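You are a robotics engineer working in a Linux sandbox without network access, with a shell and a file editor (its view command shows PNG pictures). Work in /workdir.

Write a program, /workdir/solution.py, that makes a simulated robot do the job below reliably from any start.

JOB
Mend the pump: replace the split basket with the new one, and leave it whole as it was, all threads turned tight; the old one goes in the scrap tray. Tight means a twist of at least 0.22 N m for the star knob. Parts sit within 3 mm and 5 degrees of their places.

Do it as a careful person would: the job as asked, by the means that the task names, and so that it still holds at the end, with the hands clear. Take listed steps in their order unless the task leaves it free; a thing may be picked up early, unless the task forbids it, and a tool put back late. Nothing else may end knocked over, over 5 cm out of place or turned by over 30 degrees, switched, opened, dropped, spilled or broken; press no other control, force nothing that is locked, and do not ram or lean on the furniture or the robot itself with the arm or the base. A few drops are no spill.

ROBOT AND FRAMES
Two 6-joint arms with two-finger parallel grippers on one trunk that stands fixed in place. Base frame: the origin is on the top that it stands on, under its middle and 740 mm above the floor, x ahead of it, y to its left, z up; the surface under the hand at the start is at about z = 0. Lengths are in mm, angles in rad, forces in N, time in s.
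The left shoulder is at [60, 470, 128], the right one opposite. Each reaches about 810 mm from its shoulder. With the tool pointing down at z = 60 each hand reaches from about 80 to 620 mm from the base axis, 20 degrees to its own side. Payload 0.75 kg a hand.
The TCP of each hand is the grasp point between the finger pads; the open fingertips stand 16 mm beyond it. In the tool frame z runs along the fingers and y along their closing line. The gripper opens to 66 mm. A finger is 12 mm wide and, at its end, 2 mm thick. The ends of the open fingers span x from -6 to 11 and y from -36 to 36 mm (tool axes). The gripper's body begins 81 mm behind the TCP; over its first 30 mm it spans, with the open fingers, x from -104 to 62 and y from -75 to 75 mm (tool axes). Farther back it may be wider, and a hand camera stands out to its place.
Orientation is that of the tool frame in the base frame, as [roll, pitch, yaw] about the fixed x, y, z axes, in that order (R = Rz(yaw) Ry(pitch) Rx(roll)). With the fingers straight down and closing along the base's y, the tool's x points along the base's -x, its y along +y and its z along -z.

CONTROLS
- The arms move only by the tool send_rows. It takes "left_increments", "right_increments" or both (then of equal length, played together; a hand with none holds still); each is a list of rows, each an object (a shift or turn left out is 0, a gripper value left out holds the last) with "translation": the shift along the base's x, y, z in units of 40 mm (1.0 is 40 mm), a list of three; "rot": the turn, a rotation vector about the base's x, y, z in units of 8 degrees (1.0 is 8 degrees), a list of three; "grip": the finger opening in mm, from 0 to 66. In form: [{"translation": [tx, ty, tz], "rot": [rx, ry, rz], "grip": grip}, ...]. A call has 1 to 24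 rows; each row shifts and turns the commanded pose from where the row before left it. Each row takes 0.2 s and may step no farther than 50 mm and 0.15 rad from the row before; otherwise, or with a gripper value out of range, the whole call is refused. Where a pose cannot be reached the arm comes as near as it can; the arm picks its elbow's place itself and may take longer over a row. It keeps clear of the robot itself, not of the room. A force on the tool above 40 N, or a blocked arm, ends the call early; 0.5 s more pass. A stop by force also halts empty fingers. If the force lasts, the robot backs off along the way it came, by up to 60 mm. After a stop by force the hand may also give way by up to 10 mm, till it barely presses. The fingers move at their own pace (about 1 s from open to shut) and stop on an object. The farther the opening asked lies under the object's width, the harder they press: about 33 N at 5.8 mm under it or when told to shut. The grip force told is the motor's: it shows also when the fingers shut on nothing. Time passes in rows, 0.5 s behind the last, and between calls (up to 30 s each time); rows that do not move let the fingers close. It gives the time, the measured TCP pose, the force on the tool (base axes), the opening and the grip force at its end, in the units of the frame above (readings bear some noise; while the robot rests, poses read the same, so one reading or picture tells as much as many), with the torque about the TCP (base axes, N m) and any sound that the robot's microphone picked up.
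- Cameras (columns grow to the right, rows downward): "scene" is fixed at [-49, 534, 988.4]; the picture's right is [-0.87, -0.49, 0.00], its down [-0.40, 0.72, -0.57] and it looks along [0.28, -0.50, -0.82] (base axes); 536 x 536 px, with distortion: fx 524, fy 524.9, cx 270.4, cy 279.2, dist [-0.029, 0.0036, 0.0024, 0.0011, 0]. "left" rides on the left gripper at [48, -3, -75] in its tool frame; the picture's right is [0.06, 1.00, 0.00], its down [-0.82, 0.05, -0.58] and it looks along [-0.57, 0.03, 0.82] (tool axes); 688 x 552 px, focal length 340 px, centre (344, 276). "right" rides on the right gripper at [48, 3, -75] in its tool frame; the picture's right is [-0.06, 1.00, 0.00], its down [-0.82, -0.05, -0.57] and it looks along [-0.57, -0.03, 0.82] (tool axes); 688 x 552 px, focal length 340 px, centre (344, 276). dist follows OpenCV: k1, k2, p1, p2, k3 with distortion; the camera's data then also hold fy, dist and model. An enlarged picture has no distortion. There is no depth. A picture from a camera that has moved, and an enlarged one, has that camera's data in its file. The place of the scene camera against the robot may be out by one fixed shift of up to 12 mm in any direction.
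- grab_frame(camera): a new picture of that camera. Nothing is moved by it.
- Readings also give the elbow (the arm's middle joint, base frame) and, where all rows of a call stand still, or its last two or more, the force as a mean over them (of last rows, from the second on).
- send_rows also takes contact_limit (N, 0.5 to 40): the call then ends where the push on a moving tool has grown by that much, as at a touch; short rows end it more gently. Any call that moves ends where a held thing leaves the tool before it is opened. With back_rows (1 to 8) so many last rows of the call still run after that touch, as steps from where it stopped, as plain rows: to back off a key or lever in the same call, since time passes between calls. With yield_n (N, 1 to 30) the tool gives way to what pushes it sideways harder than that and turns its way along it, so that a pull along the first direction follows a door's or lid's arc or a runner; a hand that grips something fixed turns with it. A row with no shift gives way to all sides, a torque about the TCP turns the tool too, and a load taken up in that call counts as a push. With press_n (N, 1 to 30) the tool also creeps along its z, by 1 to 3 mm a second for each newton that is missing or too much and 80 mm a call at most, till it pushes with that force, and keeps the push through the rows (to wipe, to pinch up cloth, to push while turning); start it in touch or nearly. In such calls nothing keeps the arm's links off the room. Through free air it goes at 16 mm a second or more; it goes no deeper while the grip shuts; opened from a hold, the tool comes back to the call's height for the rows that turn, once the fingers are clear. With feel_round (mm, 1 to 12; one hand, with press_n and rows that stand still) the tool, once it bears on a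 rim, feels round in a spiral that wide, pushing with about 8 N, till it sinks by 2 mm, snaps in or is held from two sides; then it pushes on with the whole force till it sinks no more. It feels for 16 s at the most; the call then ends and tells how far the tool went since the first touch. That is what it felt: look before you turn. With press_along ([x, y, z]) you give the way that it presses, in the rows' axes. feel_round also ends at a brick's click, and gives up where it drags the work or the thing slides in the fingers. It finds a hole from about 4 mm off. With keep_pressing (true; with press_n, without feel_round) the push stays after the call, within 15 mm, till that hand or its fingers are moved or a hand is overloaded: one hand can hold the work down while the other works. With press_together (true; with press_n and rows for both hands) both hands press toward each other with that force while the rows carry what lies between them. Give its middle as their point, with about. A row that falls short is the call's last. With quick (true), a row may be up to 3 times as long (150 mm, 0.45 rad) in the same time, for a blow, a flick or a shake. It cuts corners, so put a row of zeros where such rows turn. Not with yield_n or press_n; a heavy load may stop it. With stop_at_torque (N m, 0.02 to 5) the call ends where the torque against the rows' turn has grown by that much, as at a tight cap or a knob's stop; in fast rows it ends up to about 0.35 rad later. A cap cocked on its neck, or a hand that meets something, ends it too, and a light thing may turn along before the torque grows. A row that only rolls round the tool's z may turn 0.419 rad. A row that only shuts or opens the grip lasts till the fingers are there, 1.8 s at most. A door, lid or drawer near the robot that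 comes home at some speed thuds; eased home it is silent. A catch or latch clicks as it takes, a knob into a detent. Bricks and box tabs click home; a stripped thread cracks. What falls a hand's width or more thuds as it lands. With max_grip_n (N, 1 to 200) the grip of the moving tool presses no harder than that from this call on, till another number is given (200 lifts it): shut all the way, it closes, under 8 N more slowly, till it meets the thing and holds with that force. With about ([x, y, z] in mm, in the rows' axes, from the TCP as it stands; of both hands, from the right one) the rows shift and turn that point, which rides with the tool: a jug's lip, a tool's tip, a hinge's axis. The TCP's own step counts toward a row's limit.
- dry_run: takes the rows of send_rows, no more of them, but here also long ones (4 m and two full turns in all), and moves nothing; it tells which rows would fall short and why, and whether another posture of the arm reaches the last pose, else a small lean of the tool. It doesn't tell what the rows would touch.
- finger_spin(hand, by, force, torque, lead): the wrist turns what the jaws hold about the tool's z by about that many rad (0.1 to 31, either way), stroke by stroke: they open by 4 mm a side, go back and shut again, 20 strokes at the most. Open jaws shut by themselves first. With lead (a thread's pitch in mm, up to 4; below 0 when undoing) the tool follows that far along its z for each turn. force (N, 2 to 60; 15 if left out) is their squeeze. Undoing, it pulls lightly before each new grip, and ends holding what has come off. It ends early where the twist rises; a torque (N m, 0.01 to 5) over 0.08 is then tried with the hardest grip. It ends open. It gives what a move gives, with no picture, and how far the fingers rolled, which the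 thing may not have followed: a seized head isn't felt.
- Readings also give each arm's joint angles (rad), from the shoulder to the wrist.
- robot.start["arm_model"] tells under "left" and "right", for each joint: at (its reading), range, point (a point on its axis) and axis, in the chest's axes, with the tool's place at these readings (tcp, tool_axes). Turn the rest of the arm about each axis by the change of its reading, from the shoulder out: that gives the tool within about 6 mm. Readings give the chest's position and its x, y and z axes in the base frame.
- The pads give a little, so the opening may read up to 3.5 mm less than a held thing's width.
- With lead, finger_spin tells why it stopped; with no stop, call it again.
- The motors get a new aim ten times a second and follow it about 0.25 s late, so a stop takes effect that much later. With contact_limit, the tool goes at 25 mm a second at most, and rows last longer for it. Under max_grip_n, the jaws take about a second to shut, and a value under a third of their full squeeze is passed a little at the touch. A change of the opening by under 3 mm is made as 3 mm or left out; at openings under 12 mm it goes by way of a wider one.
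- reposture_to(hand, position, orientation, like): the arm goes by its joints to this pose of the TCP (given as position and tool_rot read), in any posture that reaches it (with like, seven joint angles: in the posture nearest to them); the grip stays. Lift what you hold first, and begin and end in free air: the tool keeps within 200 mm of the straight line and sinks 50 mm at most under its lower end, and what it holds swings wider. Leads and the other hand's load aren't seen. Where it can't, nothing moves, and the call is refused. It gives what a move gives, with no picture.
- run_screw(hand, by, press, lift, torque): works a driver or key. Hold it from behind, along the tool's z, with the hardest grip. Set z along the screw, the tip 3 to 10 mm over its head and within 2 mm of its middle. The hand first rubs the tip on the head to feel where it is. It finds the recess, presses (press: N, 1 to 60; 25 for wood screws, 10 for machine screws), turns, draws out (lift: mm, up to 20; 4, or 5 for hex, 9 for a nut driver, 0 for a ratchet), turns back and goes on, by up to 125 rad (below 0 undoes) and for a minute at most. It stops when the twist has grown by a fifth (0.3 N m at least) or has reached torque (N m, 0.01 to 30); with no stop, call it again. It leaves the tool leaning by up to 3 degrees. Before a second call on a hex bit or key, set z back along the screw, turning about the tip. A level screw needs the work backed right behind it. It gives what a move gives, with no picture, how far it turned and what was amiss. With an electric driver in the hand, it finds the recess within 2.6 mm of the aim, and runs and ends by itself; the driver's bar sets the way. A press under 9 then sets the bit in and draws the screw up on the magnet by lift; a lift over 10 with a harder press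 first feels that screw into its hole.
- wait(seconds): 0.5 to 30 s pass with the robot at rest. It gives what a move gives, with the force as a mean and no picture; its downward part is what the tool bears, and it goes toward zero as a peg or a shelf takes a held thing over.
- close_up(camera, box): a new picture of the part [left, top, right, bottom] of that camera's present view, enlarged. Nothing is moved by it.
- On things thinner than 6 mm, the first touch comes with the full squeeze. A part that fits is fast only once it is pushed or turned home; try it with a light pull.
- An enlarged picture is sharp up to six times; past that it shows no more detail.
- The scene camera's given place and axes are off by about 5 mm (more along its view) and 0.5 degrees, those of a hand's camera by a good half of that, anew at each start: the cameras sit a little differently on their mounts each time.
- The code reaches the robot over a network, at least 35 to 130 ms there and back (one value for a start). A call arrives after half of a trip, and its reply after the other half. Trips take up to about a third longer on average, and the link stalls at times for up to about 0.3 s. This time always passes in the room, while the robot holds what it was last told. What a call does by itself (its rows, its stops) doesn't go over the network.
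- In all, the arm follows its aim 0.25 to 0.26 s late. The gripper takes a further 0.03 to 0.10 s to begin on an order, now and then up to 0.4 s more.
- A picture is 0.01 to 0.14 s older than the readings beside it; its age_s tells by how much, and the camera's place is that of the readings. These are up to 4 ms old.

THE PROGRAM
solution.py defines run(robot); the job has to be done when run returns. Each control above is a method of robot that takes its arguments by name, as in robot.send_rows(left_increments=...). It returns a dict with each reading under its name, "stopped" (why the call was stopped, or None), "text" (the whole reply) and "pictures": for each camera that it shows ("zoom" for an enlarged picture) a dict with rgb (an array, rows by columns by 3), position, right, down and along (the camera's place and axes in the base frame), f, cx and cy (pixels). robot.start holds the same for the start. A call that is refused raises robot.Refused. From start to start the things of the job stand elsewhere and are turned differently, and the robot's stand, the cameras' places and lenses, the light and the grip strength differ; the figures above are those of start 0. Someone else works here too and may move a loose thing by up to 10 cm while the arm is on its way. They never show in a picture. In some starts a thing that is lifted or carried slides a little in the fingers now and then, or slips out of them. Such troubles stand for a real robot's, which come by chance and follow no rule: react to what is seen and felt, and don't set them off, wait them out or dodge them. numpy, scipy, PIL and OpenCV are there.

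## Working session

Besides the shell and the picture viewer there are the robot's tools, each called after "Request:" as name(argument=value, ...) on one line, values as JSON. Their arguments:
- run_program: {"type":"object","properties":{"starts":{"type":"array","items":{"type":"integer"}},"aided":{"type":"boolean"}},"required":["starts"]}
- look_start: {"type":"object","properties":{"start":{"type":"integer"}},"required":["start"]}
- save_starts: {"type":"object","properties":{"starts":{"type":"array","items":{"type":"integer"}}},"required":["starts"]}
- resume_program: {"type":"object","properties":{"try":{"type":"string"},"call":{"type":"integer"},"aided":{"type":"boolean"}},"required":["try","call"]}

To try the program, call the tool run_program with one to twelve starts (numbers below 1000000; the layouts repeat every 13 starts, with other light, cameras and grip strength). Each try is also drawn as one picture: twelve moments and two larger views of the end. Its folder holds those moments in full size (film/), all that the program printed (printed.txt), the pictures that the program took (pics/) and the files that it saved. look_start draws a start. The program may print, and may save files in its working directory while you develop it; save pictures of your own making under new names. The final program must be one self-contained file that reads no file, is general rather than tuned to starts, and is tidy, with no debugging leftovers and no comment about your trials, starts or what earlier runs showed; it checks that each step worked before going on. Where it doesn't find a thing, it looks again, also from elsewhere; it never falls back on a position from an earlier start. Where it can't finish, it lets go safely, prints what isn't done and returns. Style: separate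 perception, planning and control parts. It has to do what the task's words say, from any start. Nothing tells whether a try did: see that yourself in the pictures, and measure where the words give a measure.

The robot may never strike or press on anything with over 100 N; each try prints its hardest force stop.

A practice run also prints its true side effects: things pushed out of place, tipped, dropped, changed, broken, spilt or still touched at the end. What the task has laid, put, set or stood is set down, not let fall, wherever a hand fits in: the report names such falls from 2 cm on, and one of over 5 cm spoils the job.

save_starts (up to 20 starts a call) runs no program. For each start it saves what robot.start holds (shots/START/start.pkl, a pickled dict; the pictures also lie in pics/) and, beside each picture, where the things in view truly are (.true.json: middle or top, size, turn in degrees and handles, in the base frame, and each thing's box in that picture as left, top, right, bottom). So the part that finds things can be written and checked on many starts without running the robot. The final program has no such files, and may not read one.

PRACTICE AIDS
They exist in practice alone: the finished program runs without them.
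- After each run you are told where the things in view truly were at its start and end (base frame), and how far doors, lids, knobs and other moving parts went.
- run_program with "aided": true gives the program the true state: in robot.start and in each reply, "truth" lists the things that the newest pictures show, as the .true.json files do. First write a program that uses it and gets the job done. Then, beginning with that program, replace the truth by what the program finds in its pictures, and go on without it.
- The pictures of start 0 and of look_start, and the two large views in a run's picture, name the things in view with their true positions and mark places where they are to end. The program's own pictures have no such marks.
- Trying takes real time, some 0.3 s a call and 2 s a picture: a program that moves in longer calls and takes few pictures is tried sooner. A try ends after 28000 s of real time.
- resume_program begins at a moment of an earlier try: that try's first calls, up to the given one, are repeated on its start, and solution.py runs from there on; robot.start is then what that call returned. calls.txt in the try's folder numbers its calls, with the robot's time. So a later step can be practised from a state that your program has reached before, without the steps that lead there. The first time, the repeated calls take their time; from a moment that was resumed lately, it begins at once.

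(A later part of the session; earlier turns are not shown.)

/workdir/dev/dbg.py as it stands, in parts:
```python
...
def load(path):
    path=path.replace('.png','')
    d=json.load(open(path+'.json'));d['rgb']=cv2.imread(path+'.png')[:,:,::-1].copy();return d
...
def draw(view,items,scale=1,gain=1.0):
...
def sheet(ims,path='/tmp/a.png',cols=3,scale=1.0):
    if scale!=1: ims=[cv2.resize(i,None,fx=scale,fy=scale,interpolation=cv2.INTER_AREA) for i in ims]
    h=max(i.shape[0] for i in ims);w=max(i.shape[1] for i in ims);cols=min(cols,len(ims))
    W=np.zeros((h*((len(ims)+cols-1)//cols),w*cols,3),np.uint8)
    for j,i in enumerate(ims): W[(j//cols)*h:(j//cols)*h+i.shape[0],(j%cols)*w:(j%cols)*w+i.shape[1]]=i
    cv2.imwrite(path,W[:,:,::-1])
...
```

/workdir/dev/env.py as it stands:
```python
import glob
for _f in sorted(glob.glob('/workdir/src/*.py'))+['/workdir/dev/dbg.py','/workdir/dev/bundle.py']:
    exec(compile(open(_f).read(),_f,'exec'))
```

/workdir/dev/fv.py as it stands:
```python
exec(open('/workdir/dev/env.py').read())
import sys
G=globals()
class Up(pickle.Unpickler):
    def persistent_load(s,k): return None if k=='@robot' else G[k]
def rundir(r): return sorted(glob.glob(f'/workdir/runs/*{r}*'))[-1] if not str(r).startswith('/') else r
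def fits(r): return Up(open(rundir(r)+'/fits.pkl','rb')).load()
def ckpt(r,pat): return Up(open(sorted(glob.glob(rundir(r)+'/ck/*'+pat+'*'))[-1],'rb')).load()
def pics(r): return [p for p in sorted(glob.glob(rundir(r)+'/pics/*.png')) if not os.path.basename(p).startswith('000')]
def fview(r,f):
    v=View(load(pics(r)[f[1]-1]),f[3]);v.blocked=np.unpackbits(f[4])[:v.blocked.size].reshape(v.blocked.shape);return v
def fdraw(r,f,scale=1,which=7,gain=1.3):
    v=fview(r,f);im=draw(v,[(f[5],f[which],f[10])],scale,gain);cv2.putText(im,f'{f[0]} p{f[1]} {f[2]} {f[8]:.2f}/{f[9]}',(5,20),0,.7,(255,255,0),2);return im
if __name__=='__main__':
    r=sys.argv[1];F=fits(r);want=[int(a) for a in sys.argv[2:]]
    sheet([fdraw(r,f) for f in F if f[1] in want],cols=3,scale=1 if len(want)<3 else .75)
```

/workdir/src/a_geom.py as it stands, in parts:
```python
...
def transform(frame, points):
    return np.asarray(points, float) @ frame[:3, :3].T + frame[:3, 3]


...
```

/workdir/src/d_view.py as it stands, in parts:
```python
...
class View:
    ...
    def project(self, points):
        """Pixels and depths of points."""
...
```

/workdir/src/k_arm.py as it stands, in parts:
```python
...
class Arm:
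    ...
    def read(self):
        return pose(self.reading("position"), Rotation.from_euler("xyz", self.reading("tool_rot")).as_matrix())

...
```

```bash
cd /workdir && for s in 87 89 83; do echo "--- $s"; grep -E "=====|!!|REPLY|FAILED|DROP|INSPECT|believed|Traceback|Error" runs/029_start$s/notes.txt | grep -v "torque grew" | uniq | cut -c1-250 | awk '/TOPPLE/{f=1} f' | grep -v "believed.* 2[34][0-9]\.[0-9] " ; done | sed -E 's/ +/ /g; s/\(\[[-0-9., ]*, 237.0\], [-0-9.]*, 0\),? ?//g' | cut -c1-170| head -120
```

```text
--- 87
 35 ===== TOPPLE new basket
 37 new basket believed [ 381.7 -215.5 63. -4.7 0. ] true [([383.0, -212.0, 64.0], -4.0, 0)]
 40 new basket believed [ 380.6 -214.8 63. -4.3 0. ] true [([383.0, -212.0, 64.0], -4.0, 0)]
 50 DROP new basket [ 341.9 -145.2 91.3 2.4 40.4]
 61 INSPECT True standing
 61 new basket believed [393.8 -72.9 63. 153.4 0. ] true [([394.0, -71.0, 64.0], -26.0, 0)]
 61 new basket believed [393.8 -72.9 63. 153.4 0. ] true [([394.0, -71.0, 64.0], -26.0, 0)]
 61 ===== RECOVERED new basket [393.8 -72.9 0. 153.4 0. ] [([394.0, -71.0, 64.0], -26.0, 0)]
 61 ===== TOPPLE new basket
 63 new basket believed [393.8 -73.5 63. 153.2 0. ] true [([394.0, -71.0, 64.0], -26.0, 0)]
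 66 new basket believed [393.7 -73.1 63. 153.2 0. ] true [([394.0, -71.0, 64.0], -26.0, 0)]
 71 DROP new basket [ 462.7 -117.9 97.3 155.7 43.4]
 83 INSPECT True fallen
 83 new basket believed [284.4 2.7 47.6 11.5 84.4] true [([351.0, -49.0, 46.0], -11.0, 82)]
 83 new basket believed [284.4 2.7 47.6 11.5 84.4] true [([351.0, -49.0, 46.0], -11.0, 82)]
 83 ===== new basket table t 189.0 real 243
 93 INSPECT True fallen
 93 new basket believed [352.3 -51. 44.7 160.7 82. ] true [([351.0, -49.0, 46.0], -11.0, 82)]
 93 new basket believed [352.3 -51. 44.7 160.7 82. ] true [([351.0, -49.0, 46.0], -11.0, 82)]
 112 !! Failure plan no hand can bring the new basket to the table
 112 FAILED Failure('no hand can bring the new basket to the table')
 113 ===== star knob table t 291.0 real 339
 138 star knob believed [268.8 86.1 241. 15.1 0. ] true [([268.0, 88.0, 241.0], 16.0, 0)]
 153 REPLY send_rows ['stopped in row 9 (left hand): the held thing left the tool; the commanded pose is now the measured one']
 153 !! Mishap send stopped in row 9 (left hand): the held thing left the tool; the commanded pose is now the measured one
 162 REPLY send_rows ['stopped in row 9 (left hand): the held thing left the tool; the commanded pose is now the measured one']
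 162 !! Mishap send stopped in row 9 (left hand): the held thing left the tool; the commanded pose is now the measured one
 187 star knob believed [ 21.1 158.1 13.4 -54.6 0. ] true [([20.0, 159.0, 15.0], -54.0, 0)]
 187 ===== TOPPLE star knob
 189 star knob believed [ 20.7 158.4 13.4 -54.6 0. ] true [([20.0, 159.0, 15.0], -54.0, 0)]
 192 star knob believed [ 21.2 158.3 13.4 -54.5 0. ] true [([20.0, 159.0, 15.0], -54.0, 0)]
 198 DROP star knob [ 11.5 146.9 54.7 -52.7 36.6]
 209 INSPECT True fallen
 209 star knob believed [ 5.4 103.3 20.6 -129. 54.2] true [([4.0, 102.0, 16.0], 164.0, 56)]
 209 star knob believed [ 5.4 103.3 20.6 -129. 54.2] true [([4.0, 102.0, 16.0], 164.0, 56)]
 209 ===== star knob table t 487.3 real 527
 228 !! Failure plan no hand can bring the star knob to the table
 228 FAILED Failure('no hand can bring the star knob to the table')
--- 89
 36 ===== TOPPLE new basket
 38 new basket believed [-37.9 132.8 63. 153.6 0. ] true [([-44.0, 135.0, 64.0], -27.0, 0)]
 41 new basket believed [-38.5 132.6 63. 153.7 0. ] true [([-44.0, 135.0, 64.0], -27.0, 0)]
 48 DROP new basket [ 44.8 150.7 91. 144.4 43.5]
 59 INSPECT True standing
 59 new basket believed [ 37.7 151.3 63. 151.2 0. ] true [([32.0, 153.0, 64.0], -29.0, 0)]
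 59 new basket believed [ 37.7 151.3 63. 151.2 0. ] true [([32.0, 153.0, 64.0], -29.0, 0)]
 59 ===== RECOVERED new basket [ 37.7 151.3 0. 151.2 0. ] [([32.0, 153.0, 64.0], -29.0, 0)]
 59 ===== TOPPLE new basket
 61 new basket believed [ 38.5 151.9 63. 151.2 0. ] true [([32.0, 153.0, 64.0], -29.0, 0)]
 64 new basket believed [ 37.7 151.4 63. 151.1 0. ] true [([32.0, 153.0, 64.0], -29.0, 0)]
 70 DROP new basket [ -6. 210.6 101.7 156.6 39.1]
 81 INSPECT True standing
 81 new basket believed [ -18.2 188.4 63. -177.9 0. ] true [([-25.0, 190.0, 64.0], 1.0, 0)]
 81 new basket believed [ -18.2 188.4 63. -177.9 0. ] true [([-25.0, 190.0, 64.0], 1.0, 0)]
 81 ===== RECOVERED new basket [ -18.2 188.4 0. -177.9 0. ] [([-25.0, 190.0, 64.0], 1.0, 0)]
 81 ===== star knob table t 200.0 real 244
 138 star knob believed [ 400.4 259.2 13.4 -130. 0. ] true [([396.0, 260.0, 15.0], -130.0, 0)]
 138 ===== TOPPLE star knob
 140 star knob believed [ 400.9 260.1 13.4 -130.1 0. ] true [([396.0, 260.0, 15.0], -130.0, 0)]
 143 star knob believed [ 400.6 259.3 13.4 -130. 0. ] true [([396.0, 260.0, 15.0], -130.0, 0)]
 148 DROP star knob [ 410.6 241.6 59.3 -134.6 37.4]
 159 INSPECT True fallen
 159 star knob believed [405.4 227.6 21. -65. 58. ] true [([402.0, 225.0, 16.0], -14.0, 56)]
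 159 star knob believed [405.4 227.6 21. -65. 58. ] true [([402.0, 225.0, 16.0], -14.0, 56)]
 159 ===== star knob table t 384.8 real 419
 162 star knob believed [404.2 227.5 22.3 -86.4 55.3] true [([402.0, 225.0, 16.0], -14.0, 56)]
 180 !! Failure plan no hand can bring the star knob to the table
 180 FAILED Failure('no hand can bring the star knob to the table')
--- 83
 35 ===== TOPPLE new basket
 37 new basket believed [ 433.3 -335.4 63. 103.9 0. ] true [([431.0, -334.0, 64.0], -77.0, 0)]
 40 new basket believed [ 433.4 -335.9 63. 103.6 0. ] true [([431.0, -334.0, 64.0], -77.0, 0)]
 47 DROP new basket [ 377.5 -276. 95.1 95.4 42.2]
 58 INSPECT True fallen
 58 new basket believed [ 408.2 -374.3 44.5 -22.9 82.8] true [([405.0, -375.0, 46.0], -31.0, 82)]
 58 new basket believed [ 408.2 -374.3 44.5 -22.9 82.8] true [([405.0, -375.0, 46.0], -31.0, 82)]
 58 ===== new basket table t 119.8 real 144
 61 new basket believed [ 406.6 -373.5 44.8 -25. 82.3] true [([405.0, -375.0, 46.0], -31.0, 82)]
 64 new basket believed [ 408.9 -375.5 47.1 -34.9 82.1] true [([405.0, -375.0, 46.0], -31.0, 82)]
 85 INSPECT True standing
 85 new basket believed [ 358.3 -338.2 63. 83.3 0. ] true [([356.0, -337.0, 64.0], 83.0, 0)]
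 85 new basket believed [ 358.3 -338.2 63. 83.3 0. ] true [([356.0, -337.0, 64.0], 83.0, 0)]
 85 ===== RECOVERED new basket [ 358.3 -338.2 0. 83.3 0. ] [([356.0, -337.0, 64.0], 83.0, 0)]
 85 ===== TOPPLE new basket
 87 new basket believed [ 357.7 -337.3 63. 83.6 0. ] true [([356.0, -337.0, 64.0], 83.0, 0)]
 90 new basket believed [ 358.3 -338.1 63. 83.4 0. ] true [([356.0, -337.0, 64.0], 83.0, 0)]
 95 DROP new basket [ 327.1 -256.2 102.6 72.5 47.2]
 108 INSPECT False standing
 108 new basket believed None true [([251.0, -358.0, 46.0], 154.0, 82)]
 111 INSPECT False standing
 111 new basket believed None true [([251.0, -358.0, 46.0], 154.0, 82)]
 114 INSPECT False standing
 114 new basket believed None true [([251.0, -358.0, 46.0], 154.0, 82)]
 117 INSPECT False standing
 117 new basket believed None true [([251.0, -358.0, 46.0], 154.0, 82)]
 119 INSPECT False standing
 119 new basket believed None true [([251.0, -358.0, 46.0], 154.0, 82)]
 121 INSPECT True fallen
 121 new basket believed [601.1 120.4 58.4 -27.5 59.9] true [([251.0, -358.0, 46.0], 154.0, 82)]
 121 new basket believed [601.1 120.4 58.4 -27.5 59.9] true [([251.0, -358.0, 46.0], 154.0, 82)]
 121 ===== new basket table t 348.3 real 411
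 140 !! Failure plan no hand can bring the new basket to the table
 140 FAILED Failure('no hand can bring the new basket to the table')
 141 ===== star knob table t 380.1 real 443
 222 REPLY send_rows ['stopped in row 11 (right hand): the held thing left the tool; the commanded pose is now the measured one']
 222 !! Mishap send stopped in row 11 (right hand): the held thing left the tool; the commanded pose is now the measured one
 230 REPLY send_rows ['stopped in row 8 (right hand): the held thing left the tool; the commanded pose is now the measured one']
 230 !! Mishap send stopped in row 8 (right hand): the held thing left the tool; the commanded pose is now the measured one
 255 star knob believed [ 19.5 -156.7 13.4 -7.3 0. ] true [([16.0, -154.0, 15.0], -7.0, 0)]
 255 ===== TOPPLE star knob
 257 star knob believed [ 17.9 -157.2 13.4 -7.3 0. ] true [([16.0, -154.0, 15.0], -7.0, 0)]
 260 star knob believed [ 19.4 -156.9 13.4 -7.3 0. ] true [([16.0, -154.0, 15.0], -7.0, 0)]
 266 REPLY send_rows ["right hand out of reach, approached as far as the arm can: row 6 (row 6: the arm would meet the robot's body; short by 1.0 mm and 0.07 rad)"]
 266 !! Mishap send the right arm fell short
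 266 FAILED Mishap('the right arm fell short')
```

```bash
cd /workdir && sed -n '/^ 197 .*TOPPLE/,/^ 205/p' runs/029_start84/notes.txt | cut -c1-200; echo; sed -n '1,/^  63/p' runs/029_start78/notes.txt | grep -vE "swept" | cut -c1-200 | tail -42
```

```text
 197  ===== TOPPLE star knob
 197  plan right tilt 0 cost 2 None
 197  # find star knob
 198   swept right 1 p [ 469.7 -165.1  220.2] [ 1.  -1.   0.7 -0.1  0.  -0.2] F [-1.8, -2.0, -2.5] tw 0.02 w 55.5 0.0
 199    match right (12.0, 5.0) 0.89/89 [ 1.2 -2.9  0.6  0.  -0.   0.2] pic 39
 199   ->  [ 503.2 -142.     0.   -50.     0. ] err [ 0.9 -0.2 -0.7  1.5  0.5  0.8]
 199  star knob believed [ 503.2 -142.    13.4  -50.     0. ] true [([182.0, -38.0, 237.0], -85.0, 0), ([499.0, -138.0, 15.0], -49.0, 0)]
 199  plan right tilt 0 cost 2 None
 199  # take right
 199   # reach right
 201       WATCH star knob [ 499. -138.   15.] -> [487. -80.  15.] -50.0 0
 201     swept right 1 p [ 504.2 -142.    63. ] [ 1. -0.  2. -0. -0. -0.] F [1.7, 2.0, 0.0] tw 0.06 w 55.5 0.0
 202      match right (4.0, 2.0) 0.14/85 [ -2.3 -12.8  -0.2   0.1   0.   -1. ] pic 40
 202     ->  None err [ 1.4 -1.1 -1.   1.6  0.5  0.2]
 202     !! Mishap see_closely the star knob is not where it was
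 202  FAILED Mishap('the star knob is not where it was')
 202  # EMPTY HAND
 205   swept right 1 p [ 297.5 -468.7  345. ] [-2.4  1.2  0.  -0.  -0.5 -0.5] F [-0.4, 0.4, 0.7] tw 0.01 w 66.0 0.1

  40    new basket believed [ 307.1 -380.8   63.   173.5    0. ] true [([305.0, -381.0, 64.0], -6.0, 0)]
  40    settled p [ 311.7 -381.9  155.9] [ 2.1 -0.8  0.9  0.3  0.  -0. ] F [0.9, 0.1, 0.3] tw 0.01 w 26.0 0.1
  41    settled p [ 309.4 -380.9  121.4] [-0.2  0.2  1.4  0.1 -0.1 -0.2] F [-2.7, -1.0, -1.2] tw -0.00 w 26.0 0.0
  42   clasp p [ 309.8 -380.8  121.5]  F [-1.1, -0.3, 1.3] tw 0.00 w 7.8 33.2
  43   lifted p [ 310.8 -380.3  180.7]  F [0.8, 0.5, -1.5] tw -0.02 w 7.8 32.8
  44    fit part 0.71/86 [ 0.8 -0.4 -0.3 -0.2 -0.7 -0.1] pic 21
  44   held new basket [ 308.6 -380.1  122.   173.5    0.8] true [([306.0, -381.0, 123.0], -6.0, 0)] hold [  1.6  -0.4 121.7]
  45  DROP new basket [ 336.1 -308.1  105.5  170.3   39.7]
  47  # EMPTY HAND
  51    WATCH new basket [ 305. -381.   64.] -> [ 327. -330.   64.] -10.0 0
  52  # TRACK new basket
  52   # SEARCH new basket
  54    sightings [ 335.7 -307.5    0. ] 250 pic 22 0.87/232 [ 328.1 -328.7   63.3  169.9    1.4] | 0.87/230 [ 328.5 -329.7   63.2  110.9    0.9] | 0.77/230 [ 327.9 -328.5   63.4   57.7    1.7]
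  56     sightings [ 328.1 -328.7   63.3] 70 pic 23 0.79/224 [ 329.3 -328.8   62.8   82.4    1.4] | 0.76/223 [ 328.4 -329.    63.5  169.8    0.5] | 0.75/223 [ 328.5 -329.1   63.4  169.8    0.4]
  56     fit free 0.81/220 [-0.8  0.1  0.5  0.1  1.  31.6] pic 23
  56     fit free 0.79/220 [  0.3  -0.2  -0.1  -0.7  -0.5 -62.4] pic 23
  56     fit free 0.79/220 [ -0.1  -0.2   0.2  -0.7   0.2 -62. ] pic 23
  56     fit free 0.52/248 [  0.6   1.   -2.6  52.3  -2.6 -29.7] pic 23
  56      match right (25.0, 6.0) 0.81/159 [ 0.7 -1.3  0.1  0.1 -0.2  8.5] pic 23
  56     ->  [ 328.7 -329.5    0.   122.     0. ] err [ 0.3  2.8  1.1  1.4  0.2 -0.7]
  56    INSPECT True standing
  56    new basket believed [ 328.7 -329.5   63.   122.     0. ] true [([327.0, -330.0, 64.0], -10.0, 0)]
  56  new basket believed [ 328.7 -329.5   63.   122.     0. ] true [([327.0, -330.0, 64.0], -10.0, 0)]
  56  ===== RECOVERED new basket [ 328.7 -329.5    0.   122.     0. ] [([327.0, -330.0, 64.0], -10.0, 0)]
  56  ===== TOPPLE new basket
  56  plan right tilt 0 cost 18 None
  56  # find new basket
  58    match right (12.0, 5.0) 0.82/160 [-0.1 -0.1 -0.1 -0.   0.1  0.7] pic 24
  58   ->  [ 328.8 -329.5    0.   122.6    0. ] err [-0.1  2.4  1.1  1.3  0.2 -0.2]
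  58  new basket believed [ 328.8 -329.5   63.   122.6    0. ] true [([327.0, -330.0, 64.0], -10.0, 0)]
  58  plan right tilt 0 cost 18 None
  58  # take right
  58   # reach right
  61      match right (4.0, 2.0) 0.67/127 [ 0.6  0.  -0.2  0.1 -0.4 -1.1] pic 25
  61     ->  [ 328.6 -329.5    0.   121.9    0. ] err [ 0.6  2.8  1.2  1.3  0.2 -0.7]
  61    new basket believed [ 328.6 -329.5   63.   121.9    0. ] true [([327.0, -330.0, 64.0], -10.0, 0)]
  61    settled p [ 330.2 -330.3  154.6] [ 0.3  1.3 -0.4  0.2  0.3  0.9] F [0.5, 0.5, -0.8] tw -0.02 w 25.6 0.0
  62        REPLY send_rows ['stopped in row 6 (right hand): the force on the tool passed its limit at 50 N (the readings are from after the stop); the commanded pose is now the measured one']
  62     !! Mishap send stopped in row 6 (right hand): the force on the tool passed its limit at 50 N (the readings are from after the stop); the commanded pose is now the measured one
  62  FAILED Mishap('stopped in row 6 (right hand): the force on the tool passed its limit at 50 N (the readings are from after the stop); the commanded pose is now the measured one')
  62  # EMPTY HAND
  63    WATCH new basket [ 327. -330.   64.] -> [ 320. -334.   68.] -11.0 9
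```

```bash
cd /workdir && grep -n "pic" runs/029_start83/notes.txt | sed -n '/^[0-9]*: 10[5-9]/p;/^[0-9]*: 1[12][0-9]/p' | cut -c1-220 | head -40; grep -E "^ 24[4-7]" runs/029_start78/notes.txt | cut -c1-220;  grep -E "^ 2(79|8[01])" runs/029_start81/notes.txt | cut -c1-220; cat dev/dbg.py | head -40
```

```text
139: 106    sightings [200.   0.   0.] 520 pic 36 0.57/238 [78.1 -4.3 54.5 88.5 60.9] | 0.56/177 [281.1  47.  215.2  17.5  83.1] | 0.53/259 [ -7.  -33.1  60.3  94.9  11. ]
141: 108      match right (1.5, 0.5) 0.76/207 [-1.5  1.4  0.2 -0.2  0.1 -0.2] pic 37
143: 108     sightings [78.1 -4.3 54.5] 70 pic 37 0.42/112 [80.1 69.1 99.3  9.4 84.4] | 0.38/221 [106.3  30.5 234.1  73.8   0.8] | 0.35/136 [125.2  24.  216.6  94.5  80.9]
144: 108     fit free 0.51/104 [ 0.7 -8.4  6.9 59.7 10.9  6.3] pic 37
145: 108     fit free 0.37/223 [ 2.6  6.3 -0.   0.   0.   4.3] pic 37
146: 108     fit free 0.39/137 [ 0.1  0.7  0.1  0.1 -0.   0.2] pic 37
147: 108     fit free 0.40/164 [  3.    4.1  -1.4  21.6 -13.3 -11.5] pic 37
152: 111      match left (1.5, 0.5) 0.93/299 [ 1.   0.3  0.   0.2 -0.2  0.3] pic 38
154: 111     sightings [281.1  47.  215.2] 70 pic 38 0.63/59 [ 276.9 -117.3  115.   109.2    2. ] | 0.44/62 [192.5  17.3 112.   29.2   1.8] | 0.43/99 [ 292.  -118.3  106.6  -76.4   61.4]
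155: 111     fit free 0.62/53 [ -2.5  -0.9  -1.5  -0.3  -1.6 -12.5] pic 38
156: 111     fit free 0.50/62 [-2.2 -2.2 -8.6 -0.4  4.8 98.3] pic 38
157: 111     fit free 0.56/88 [-0.2 -6.1 -6.6 -1.4  0.9  0.7] pic 38
158: 111     fit free 0.43/127 [  1.2  -0.2  -2.3   1.4  27.6 -12.1] pic 38
163: 114     sightings [ -7.  -33.1  60.3] 70 pic 39 0.50/224 [   1.4   10.4   42.2 -161.9   81.4] | 0.47/312 [ -26.1    9.    29.6 -121.5   80.1] | 0.46/310 [ -24.8  -21.2   34.3 -178.    80. ]
164: 114     fit free 0.53/226 [-0.3  0.8 -2.4 -2.7  0.4  0.8] pic 39
165: 114     fit free 0.52/299 [-0.7  1.1 -3.9 56.7  0.9 -9.8] pic 39
166: 114     fit free 0.50/282 [-1.3  2.3 -8.1 29.5  0.3 -5.2] pic 39
167: 114     fit free 0.54/246 [ -5.1   2.6 -10.9   0.6   8.5 -24.2] pic 39
172: 117      match left (1.5, 0.5) 0.86/201 [ 1.   0.3  0.3  0.1 -0.1 -0.1] pic 40
174: 117     sightings [234.1  81.4 111. ] 70 pic 40 0.47/129 [191.7  41.9 231.2 -77.   62.4] | 0.46/133 [197.2  26.6 216.8 -62.9  81.4] | 0.46/210 [266.8 113.4  48.8 -44.9  85.1]
175: 117     fit free 0.50/129 [-0.1  0.6  0.3 -0.2  0.4 -0.4] pic 40
176: 117     fit free 0.40/132 [-0.5 -1.1 -2.2 -0.3 -0.3 -0.7] pic 40
177: 117     fit free 0.45/209 [-0.2  0.1  0.3 -0.   0.2 -0.1] pic 40
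178: 117     fit free 0.50/78 [  2.9   4.3   0.5 -29.5   2.3  -1.4] pic 40
182: 119     sightings [524.6 166.6  63.8] 70 pic 41 0.54/201 [594.4 118.5  42.7 -18.6  86.5] | 0.51/209 [590.2 123.6  62.5 -22.2  64.8] | 0.50/199 [592.5 192.   42.8 -12.9  78. ]
183: 119     fit free 0.60/200 [-1.5  0.8  0.2  1.9  4.7 -1.3] pic 41
184: 119     fit free 0.53/202 [ -2.    1.    4.3 -47.2  16.5 -24.4] pic 41
185: 119     fit free 0.50/199 [ 0.7 -0.2 -0.7 -0.1 -0.3  0.1] pic 41
186: 119     fit free 0.47/201 [  1.5  -1.6  -0.8 -15.2 -18.8  -3.4] pic 41
190: 121     sightings [591.7 161.4  47.3] 70 pic 42 0.64/199 [601.  120.5  58.6 -28.   60. ] | 0.55/214 [594.6 121.   50.8 -27.   81.2] | 0.55/229 [589.1 125.3  54.4 -54.7  75. ]
191: 121     fit free 0.66/200 [ 0.2 -0.1 -0.2  0.2 -0.1  0.2] pic 42
192: 121     fit free 0.60/219 [-1.7  1.1  4.3 -3.6 -4.1  0.2] pic 42
193: 121     fit free 0.64/226 [ 2.4 -0.7  2.9  3.9 -7.6  2.8] pic 42
194: 121     fit free 0.59/214 [ 0.7 -0.1 -2.1 69.6 -8.   8.1] pic 42
 244    swept right 1 p [ 413.9 -456.2  313.1] [ 0.  -0.2  1.7  0.1 -0.3  0.1] F [-0.6, -0.1, -0.3] tw -0.02 w 65.9 0.1
 245    sightings [ 469.3 -453.9    0. ] 250 pic 53 1.00/92 [ 363.7 -425.3   29.4 -153.   176.4] | 0.99/92 [ 363.7 -425.3   29.4 -153.4  176.5] | 0.99/92 [ 363.8 -425.3   29.3 -153.7  176.6]
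 246     swept right 1 p [ 351.9 -428.9  178.8] [-0.3 -1.9  2.2  0.2 -0.5 -0.3] F [0.5, -0.8, -0.7] tw -0.01 w 65.9 0.0
 247     sightings [ 363.7 -425.3   29.4] 70 pic 54 0.94/144 [ 363.4 -424.7    6.1   26.5    5.5] | 0.82/96 [ 362.4 -424.9   19.9 -153.3  174.5] | 0.69/99 [ 363.1 -425.    17.7 -150.2  175.9]
 247     fit free 0.94/146 [ 0.4 -0.1 -0.2 -0.4 -2.  -0.1] pic 54
 247     fit free 0.83/108 [-1.8 -0.4  7.8  1.5 -4.6 -1.2] pic 54
 247     fit free 0.83/108 [-2.2 -0.2  9.5  2.7 -5.3 -4.4] pic 54
 247     fit free 0.61/150 [ 3.2  0.8 -7.3  5.3  8.9 11.3] pic 54
 247      match right (25.0, 6.0) 0.55/89 [-3.8 -0.2 -0.3  0.  -0.   0.9] pic 54
 247     ->  [ 361.7 -425.     0.    27.4    0. ] err [ 2.1  1.6  0.9  1.4 -0.2 -0.5]
 247    INSPECT True standing
 247    star knob believed [ 361.7 -425.    13.4   27.4    0. ] true [([173.0, 10.0, 237.0], -102.0, 0), ([361.0, -425.0, 15.0], 87.0, 180)]
 247  star knob believed [ 361.7 -425.    13.4   27.4    0. ] true [([173.0, 10.0, 237.0], -102.0, 0), ([361.0, -425.0, 15.0], 87.0, 180)]
 247  ===== RECOVERED star knob [ 361.7 -425.     0.    27.4    0. ] [([173.0, 10.0, 237.0], -102.0, 0), ([361.0, -425.0, 15.0], 87.0, 180)]
 279    sightings [ 339.  -232.8    0. ] 250 pic 61 0.81/150 [ 360.1 -171.6    9.1   21.9    4.1] | 0.81/150 [ 359.7 -171.9   10.1   20.4    4.4] | 0.80/150 [ 358.6 -173.8   14.2   21.8    6.2]
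 280     swept right 1 p [ 351.  -180.2  155.5] [-1.  -0.4 -0.8 -0.1  0.1 -0.2] F [-0.7, -0.7, -1.2] tw -0.05 w 65.5 0.1
 281     sightings [ 360.1 -171.6    9.1] 70 pic 62 0.88/151 [ 360.8 -169.2    4.8   21.     2.5] | 0.85/98 [ 360.3 -170.1   20.9 -159.2  175.4] | 0.64/143 [ 366.8 -166.5    6.3 -169.1   51.8]
 281     fit free 0.90/151 [ 0.2  0.1 -0.4  0.5 -0.7 -0. ] pic 62
 281     fit free 0.82/96 [-0.2 -0.2  0.6  0.6 -0.8 -0.1] pic 62
 281     fit free 0.67/142 [ 0.2  0.1 -1.1 -1.2  1.7 -0.2] pic 62
 281     fit free 0.55/150 [ 0.5  0.4 -1.   7.9  1.   1. ] pic 62
 281      match right (25.0, 6.0) 0.51/89 [-1.7 -2.2 -0.2  0.  -0.  -0.1] pic 62
 281     ->  None err [-5.8  5.4  1.   2.   1.9 -1.4]
 281    INSPECT True fallen
 281    star knob believed [ 361.  -169.1    4.5   20.9    3.2] true [([126.0, -27.0, 237.0], -98.0, 0), ([365.0, -175.0, 15.0], 80.0, 180)]
 281  star knob believed [ 361.  -169.1    4.5   20.9    3.2] true [([126.0, -27.0, 237.0], -98.0, 0), ([365.0, -175.0, 15.0], 80.0, 180)]
 281  ===== star knob table t 759.1 real 865
import json,pickle,glob,os,cv2,numpy as np
np.set_printoptions(precision=2,suppress=True,linewidth=200)
def load(path):
    path=path.replace('.png','')
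    d=json.load(open(path+'.json'));d['rgb']=cv2.imread(path+'.png')[:,:,::-1].copy();return d
COL=[(255,255,0),(0,255,0),(0,255,255),(255,0,255),(0,128,255)]
def draw(view,items,scale=1,gain=1.0):
    im=cv2.resize(np.clip(view.rgb*gain,0,255).astype(np.uint8),None,fx=scale,fy=scale,interpolation=cv2.INTER_CUBIC)
    for it in items:
        shape,frame=it[:2];others=it[2] if len(it)>2 else ()
        e=visible_edges(view,shape,frame,others)
        if not len(e):continue
        px,n=edge_pixels(view,e,frame)
        for p,c in zip(px,e[:,9]):
            q=(p+.5)*scale-.5
            cv2.circle(im,(int(round(q[0]*16)),int(round(q[1]*16))),12,COL[int(c)],-1,cv2.LINE_AA,4)
    return im
def sheet(ims,path='/tmp/a.png',cols=3,scale=1.0):
    if scale!=1: ims=[cv2.resize(i,None,fx=scale,fy=scale,interpolation=cv2.INTER_AREA) for i in ims]
    h=max(i.shape[0] for i in ims);w=max(i.shape[1] for i in ims);cols=min(cols,len(ims))
    W=np.zeros((h*((len(ims)+cols-1)//cols),w*cols,3),np.uint8)
    for j,i in enumerate(ims): W[(j//cols)*h:(j//cols)*h+i.shape[0],(j%cols)*w:(j%cols)*w+i.shape[1]]=i
    cv2.imwrite(path,W[:,:,::-1])
def truth(s,name=None):
    T=json.load(open(f'/workdir/shots/{s}/pics/000_scene.true.json'));T=T if isinstance(T,list) else T['things']
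    if name is None: return T
    k=[t for t in T if t['name']==name][0];return upright(*k.get('centre',k.get('top'))[:2],0,k['yaw']*DEG)
with suppress(OSError): os.remove('/tmp/a.png')
```

```bash
cd /workdir && cat > /tmp/q1.py <<'E'
exec(open('/workdir/dev/fv.py').read().split("if __name__")[0])
def crop(r,n,tag,size=150,scale=2,idx=0):
    f=[f for f in fits(r) if f[1]==n and f[2]==tag][idx];v=fview(r,f);c=v.project(transform(f[7],f[5].edges[:,:3].mean(0)))[0].astype(int)
    a=draw(v,[],scale,1.3);b=draw(v,[(f[5],f[7],f[10])],scale,1.3);x,y=np.clip(c-size//2,0,None)*scale
    return [i[y:y+size*scale,x:x+size*scale] for i in (a,b)]
ims=crop('029_start78',23,'free',200)+crop('029_start78',54,'free',100,4)
P=pics('029_start83');ims+=[cv2.resize(load(P[k-1])['rgb'],(400,340)) for k in (35,36,42)]+crop('029_start81',62,'free',100,4)[:1]
sheet(ims,cols=4)
E
python3 /tmp/q1.py; grep -E "^ (9[5-9]|10[0-6])" runs/029_start83/notes.txt | cut -c1-220
```

```text
 101    WATCH new basket [ 356. -337.   64.] -> [ 251. -358.   46.] 154.0 82
 102  # TRACK new basket
 102   # SEARCH new basket
 103    swept right 1 p [ 282.7 -290.3  312.6] [-1.   0.5  1.3  0.2  0.1  0.1] F [0.7, 1.0, 0.4] tw 0.02 w 66.0 0.1
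 104    sightings [ 327.1 -256.1    0. ] 250 pic 35 0.49/61 [ 297.9 -114.4  228.    24.8   59.9] | 0.44/277 [506.9 -47.5  60.   33.8   0.7] | 0.43/248 [519.5 -33.6  64.2 -92.9  64.8]
 105     swept right 1 p [ 299.1 -469.3  345.1] [-0.9  0.4  0.1  0.1 -0.1 -0.1] F [1.1, -0.4, 1.0] tw 0.03 w 66.0 0.1
 106    sightings [200.   0.   0.] 520 pic 36 0.57/238 [78.1 -4.3 54.5 88.5 60.9] | 0.56/177 [281.1  47.  215.2  17.5  83.1] | 0.53/259 [ -7.  -33.1  60.3  94.9  11. ]
```

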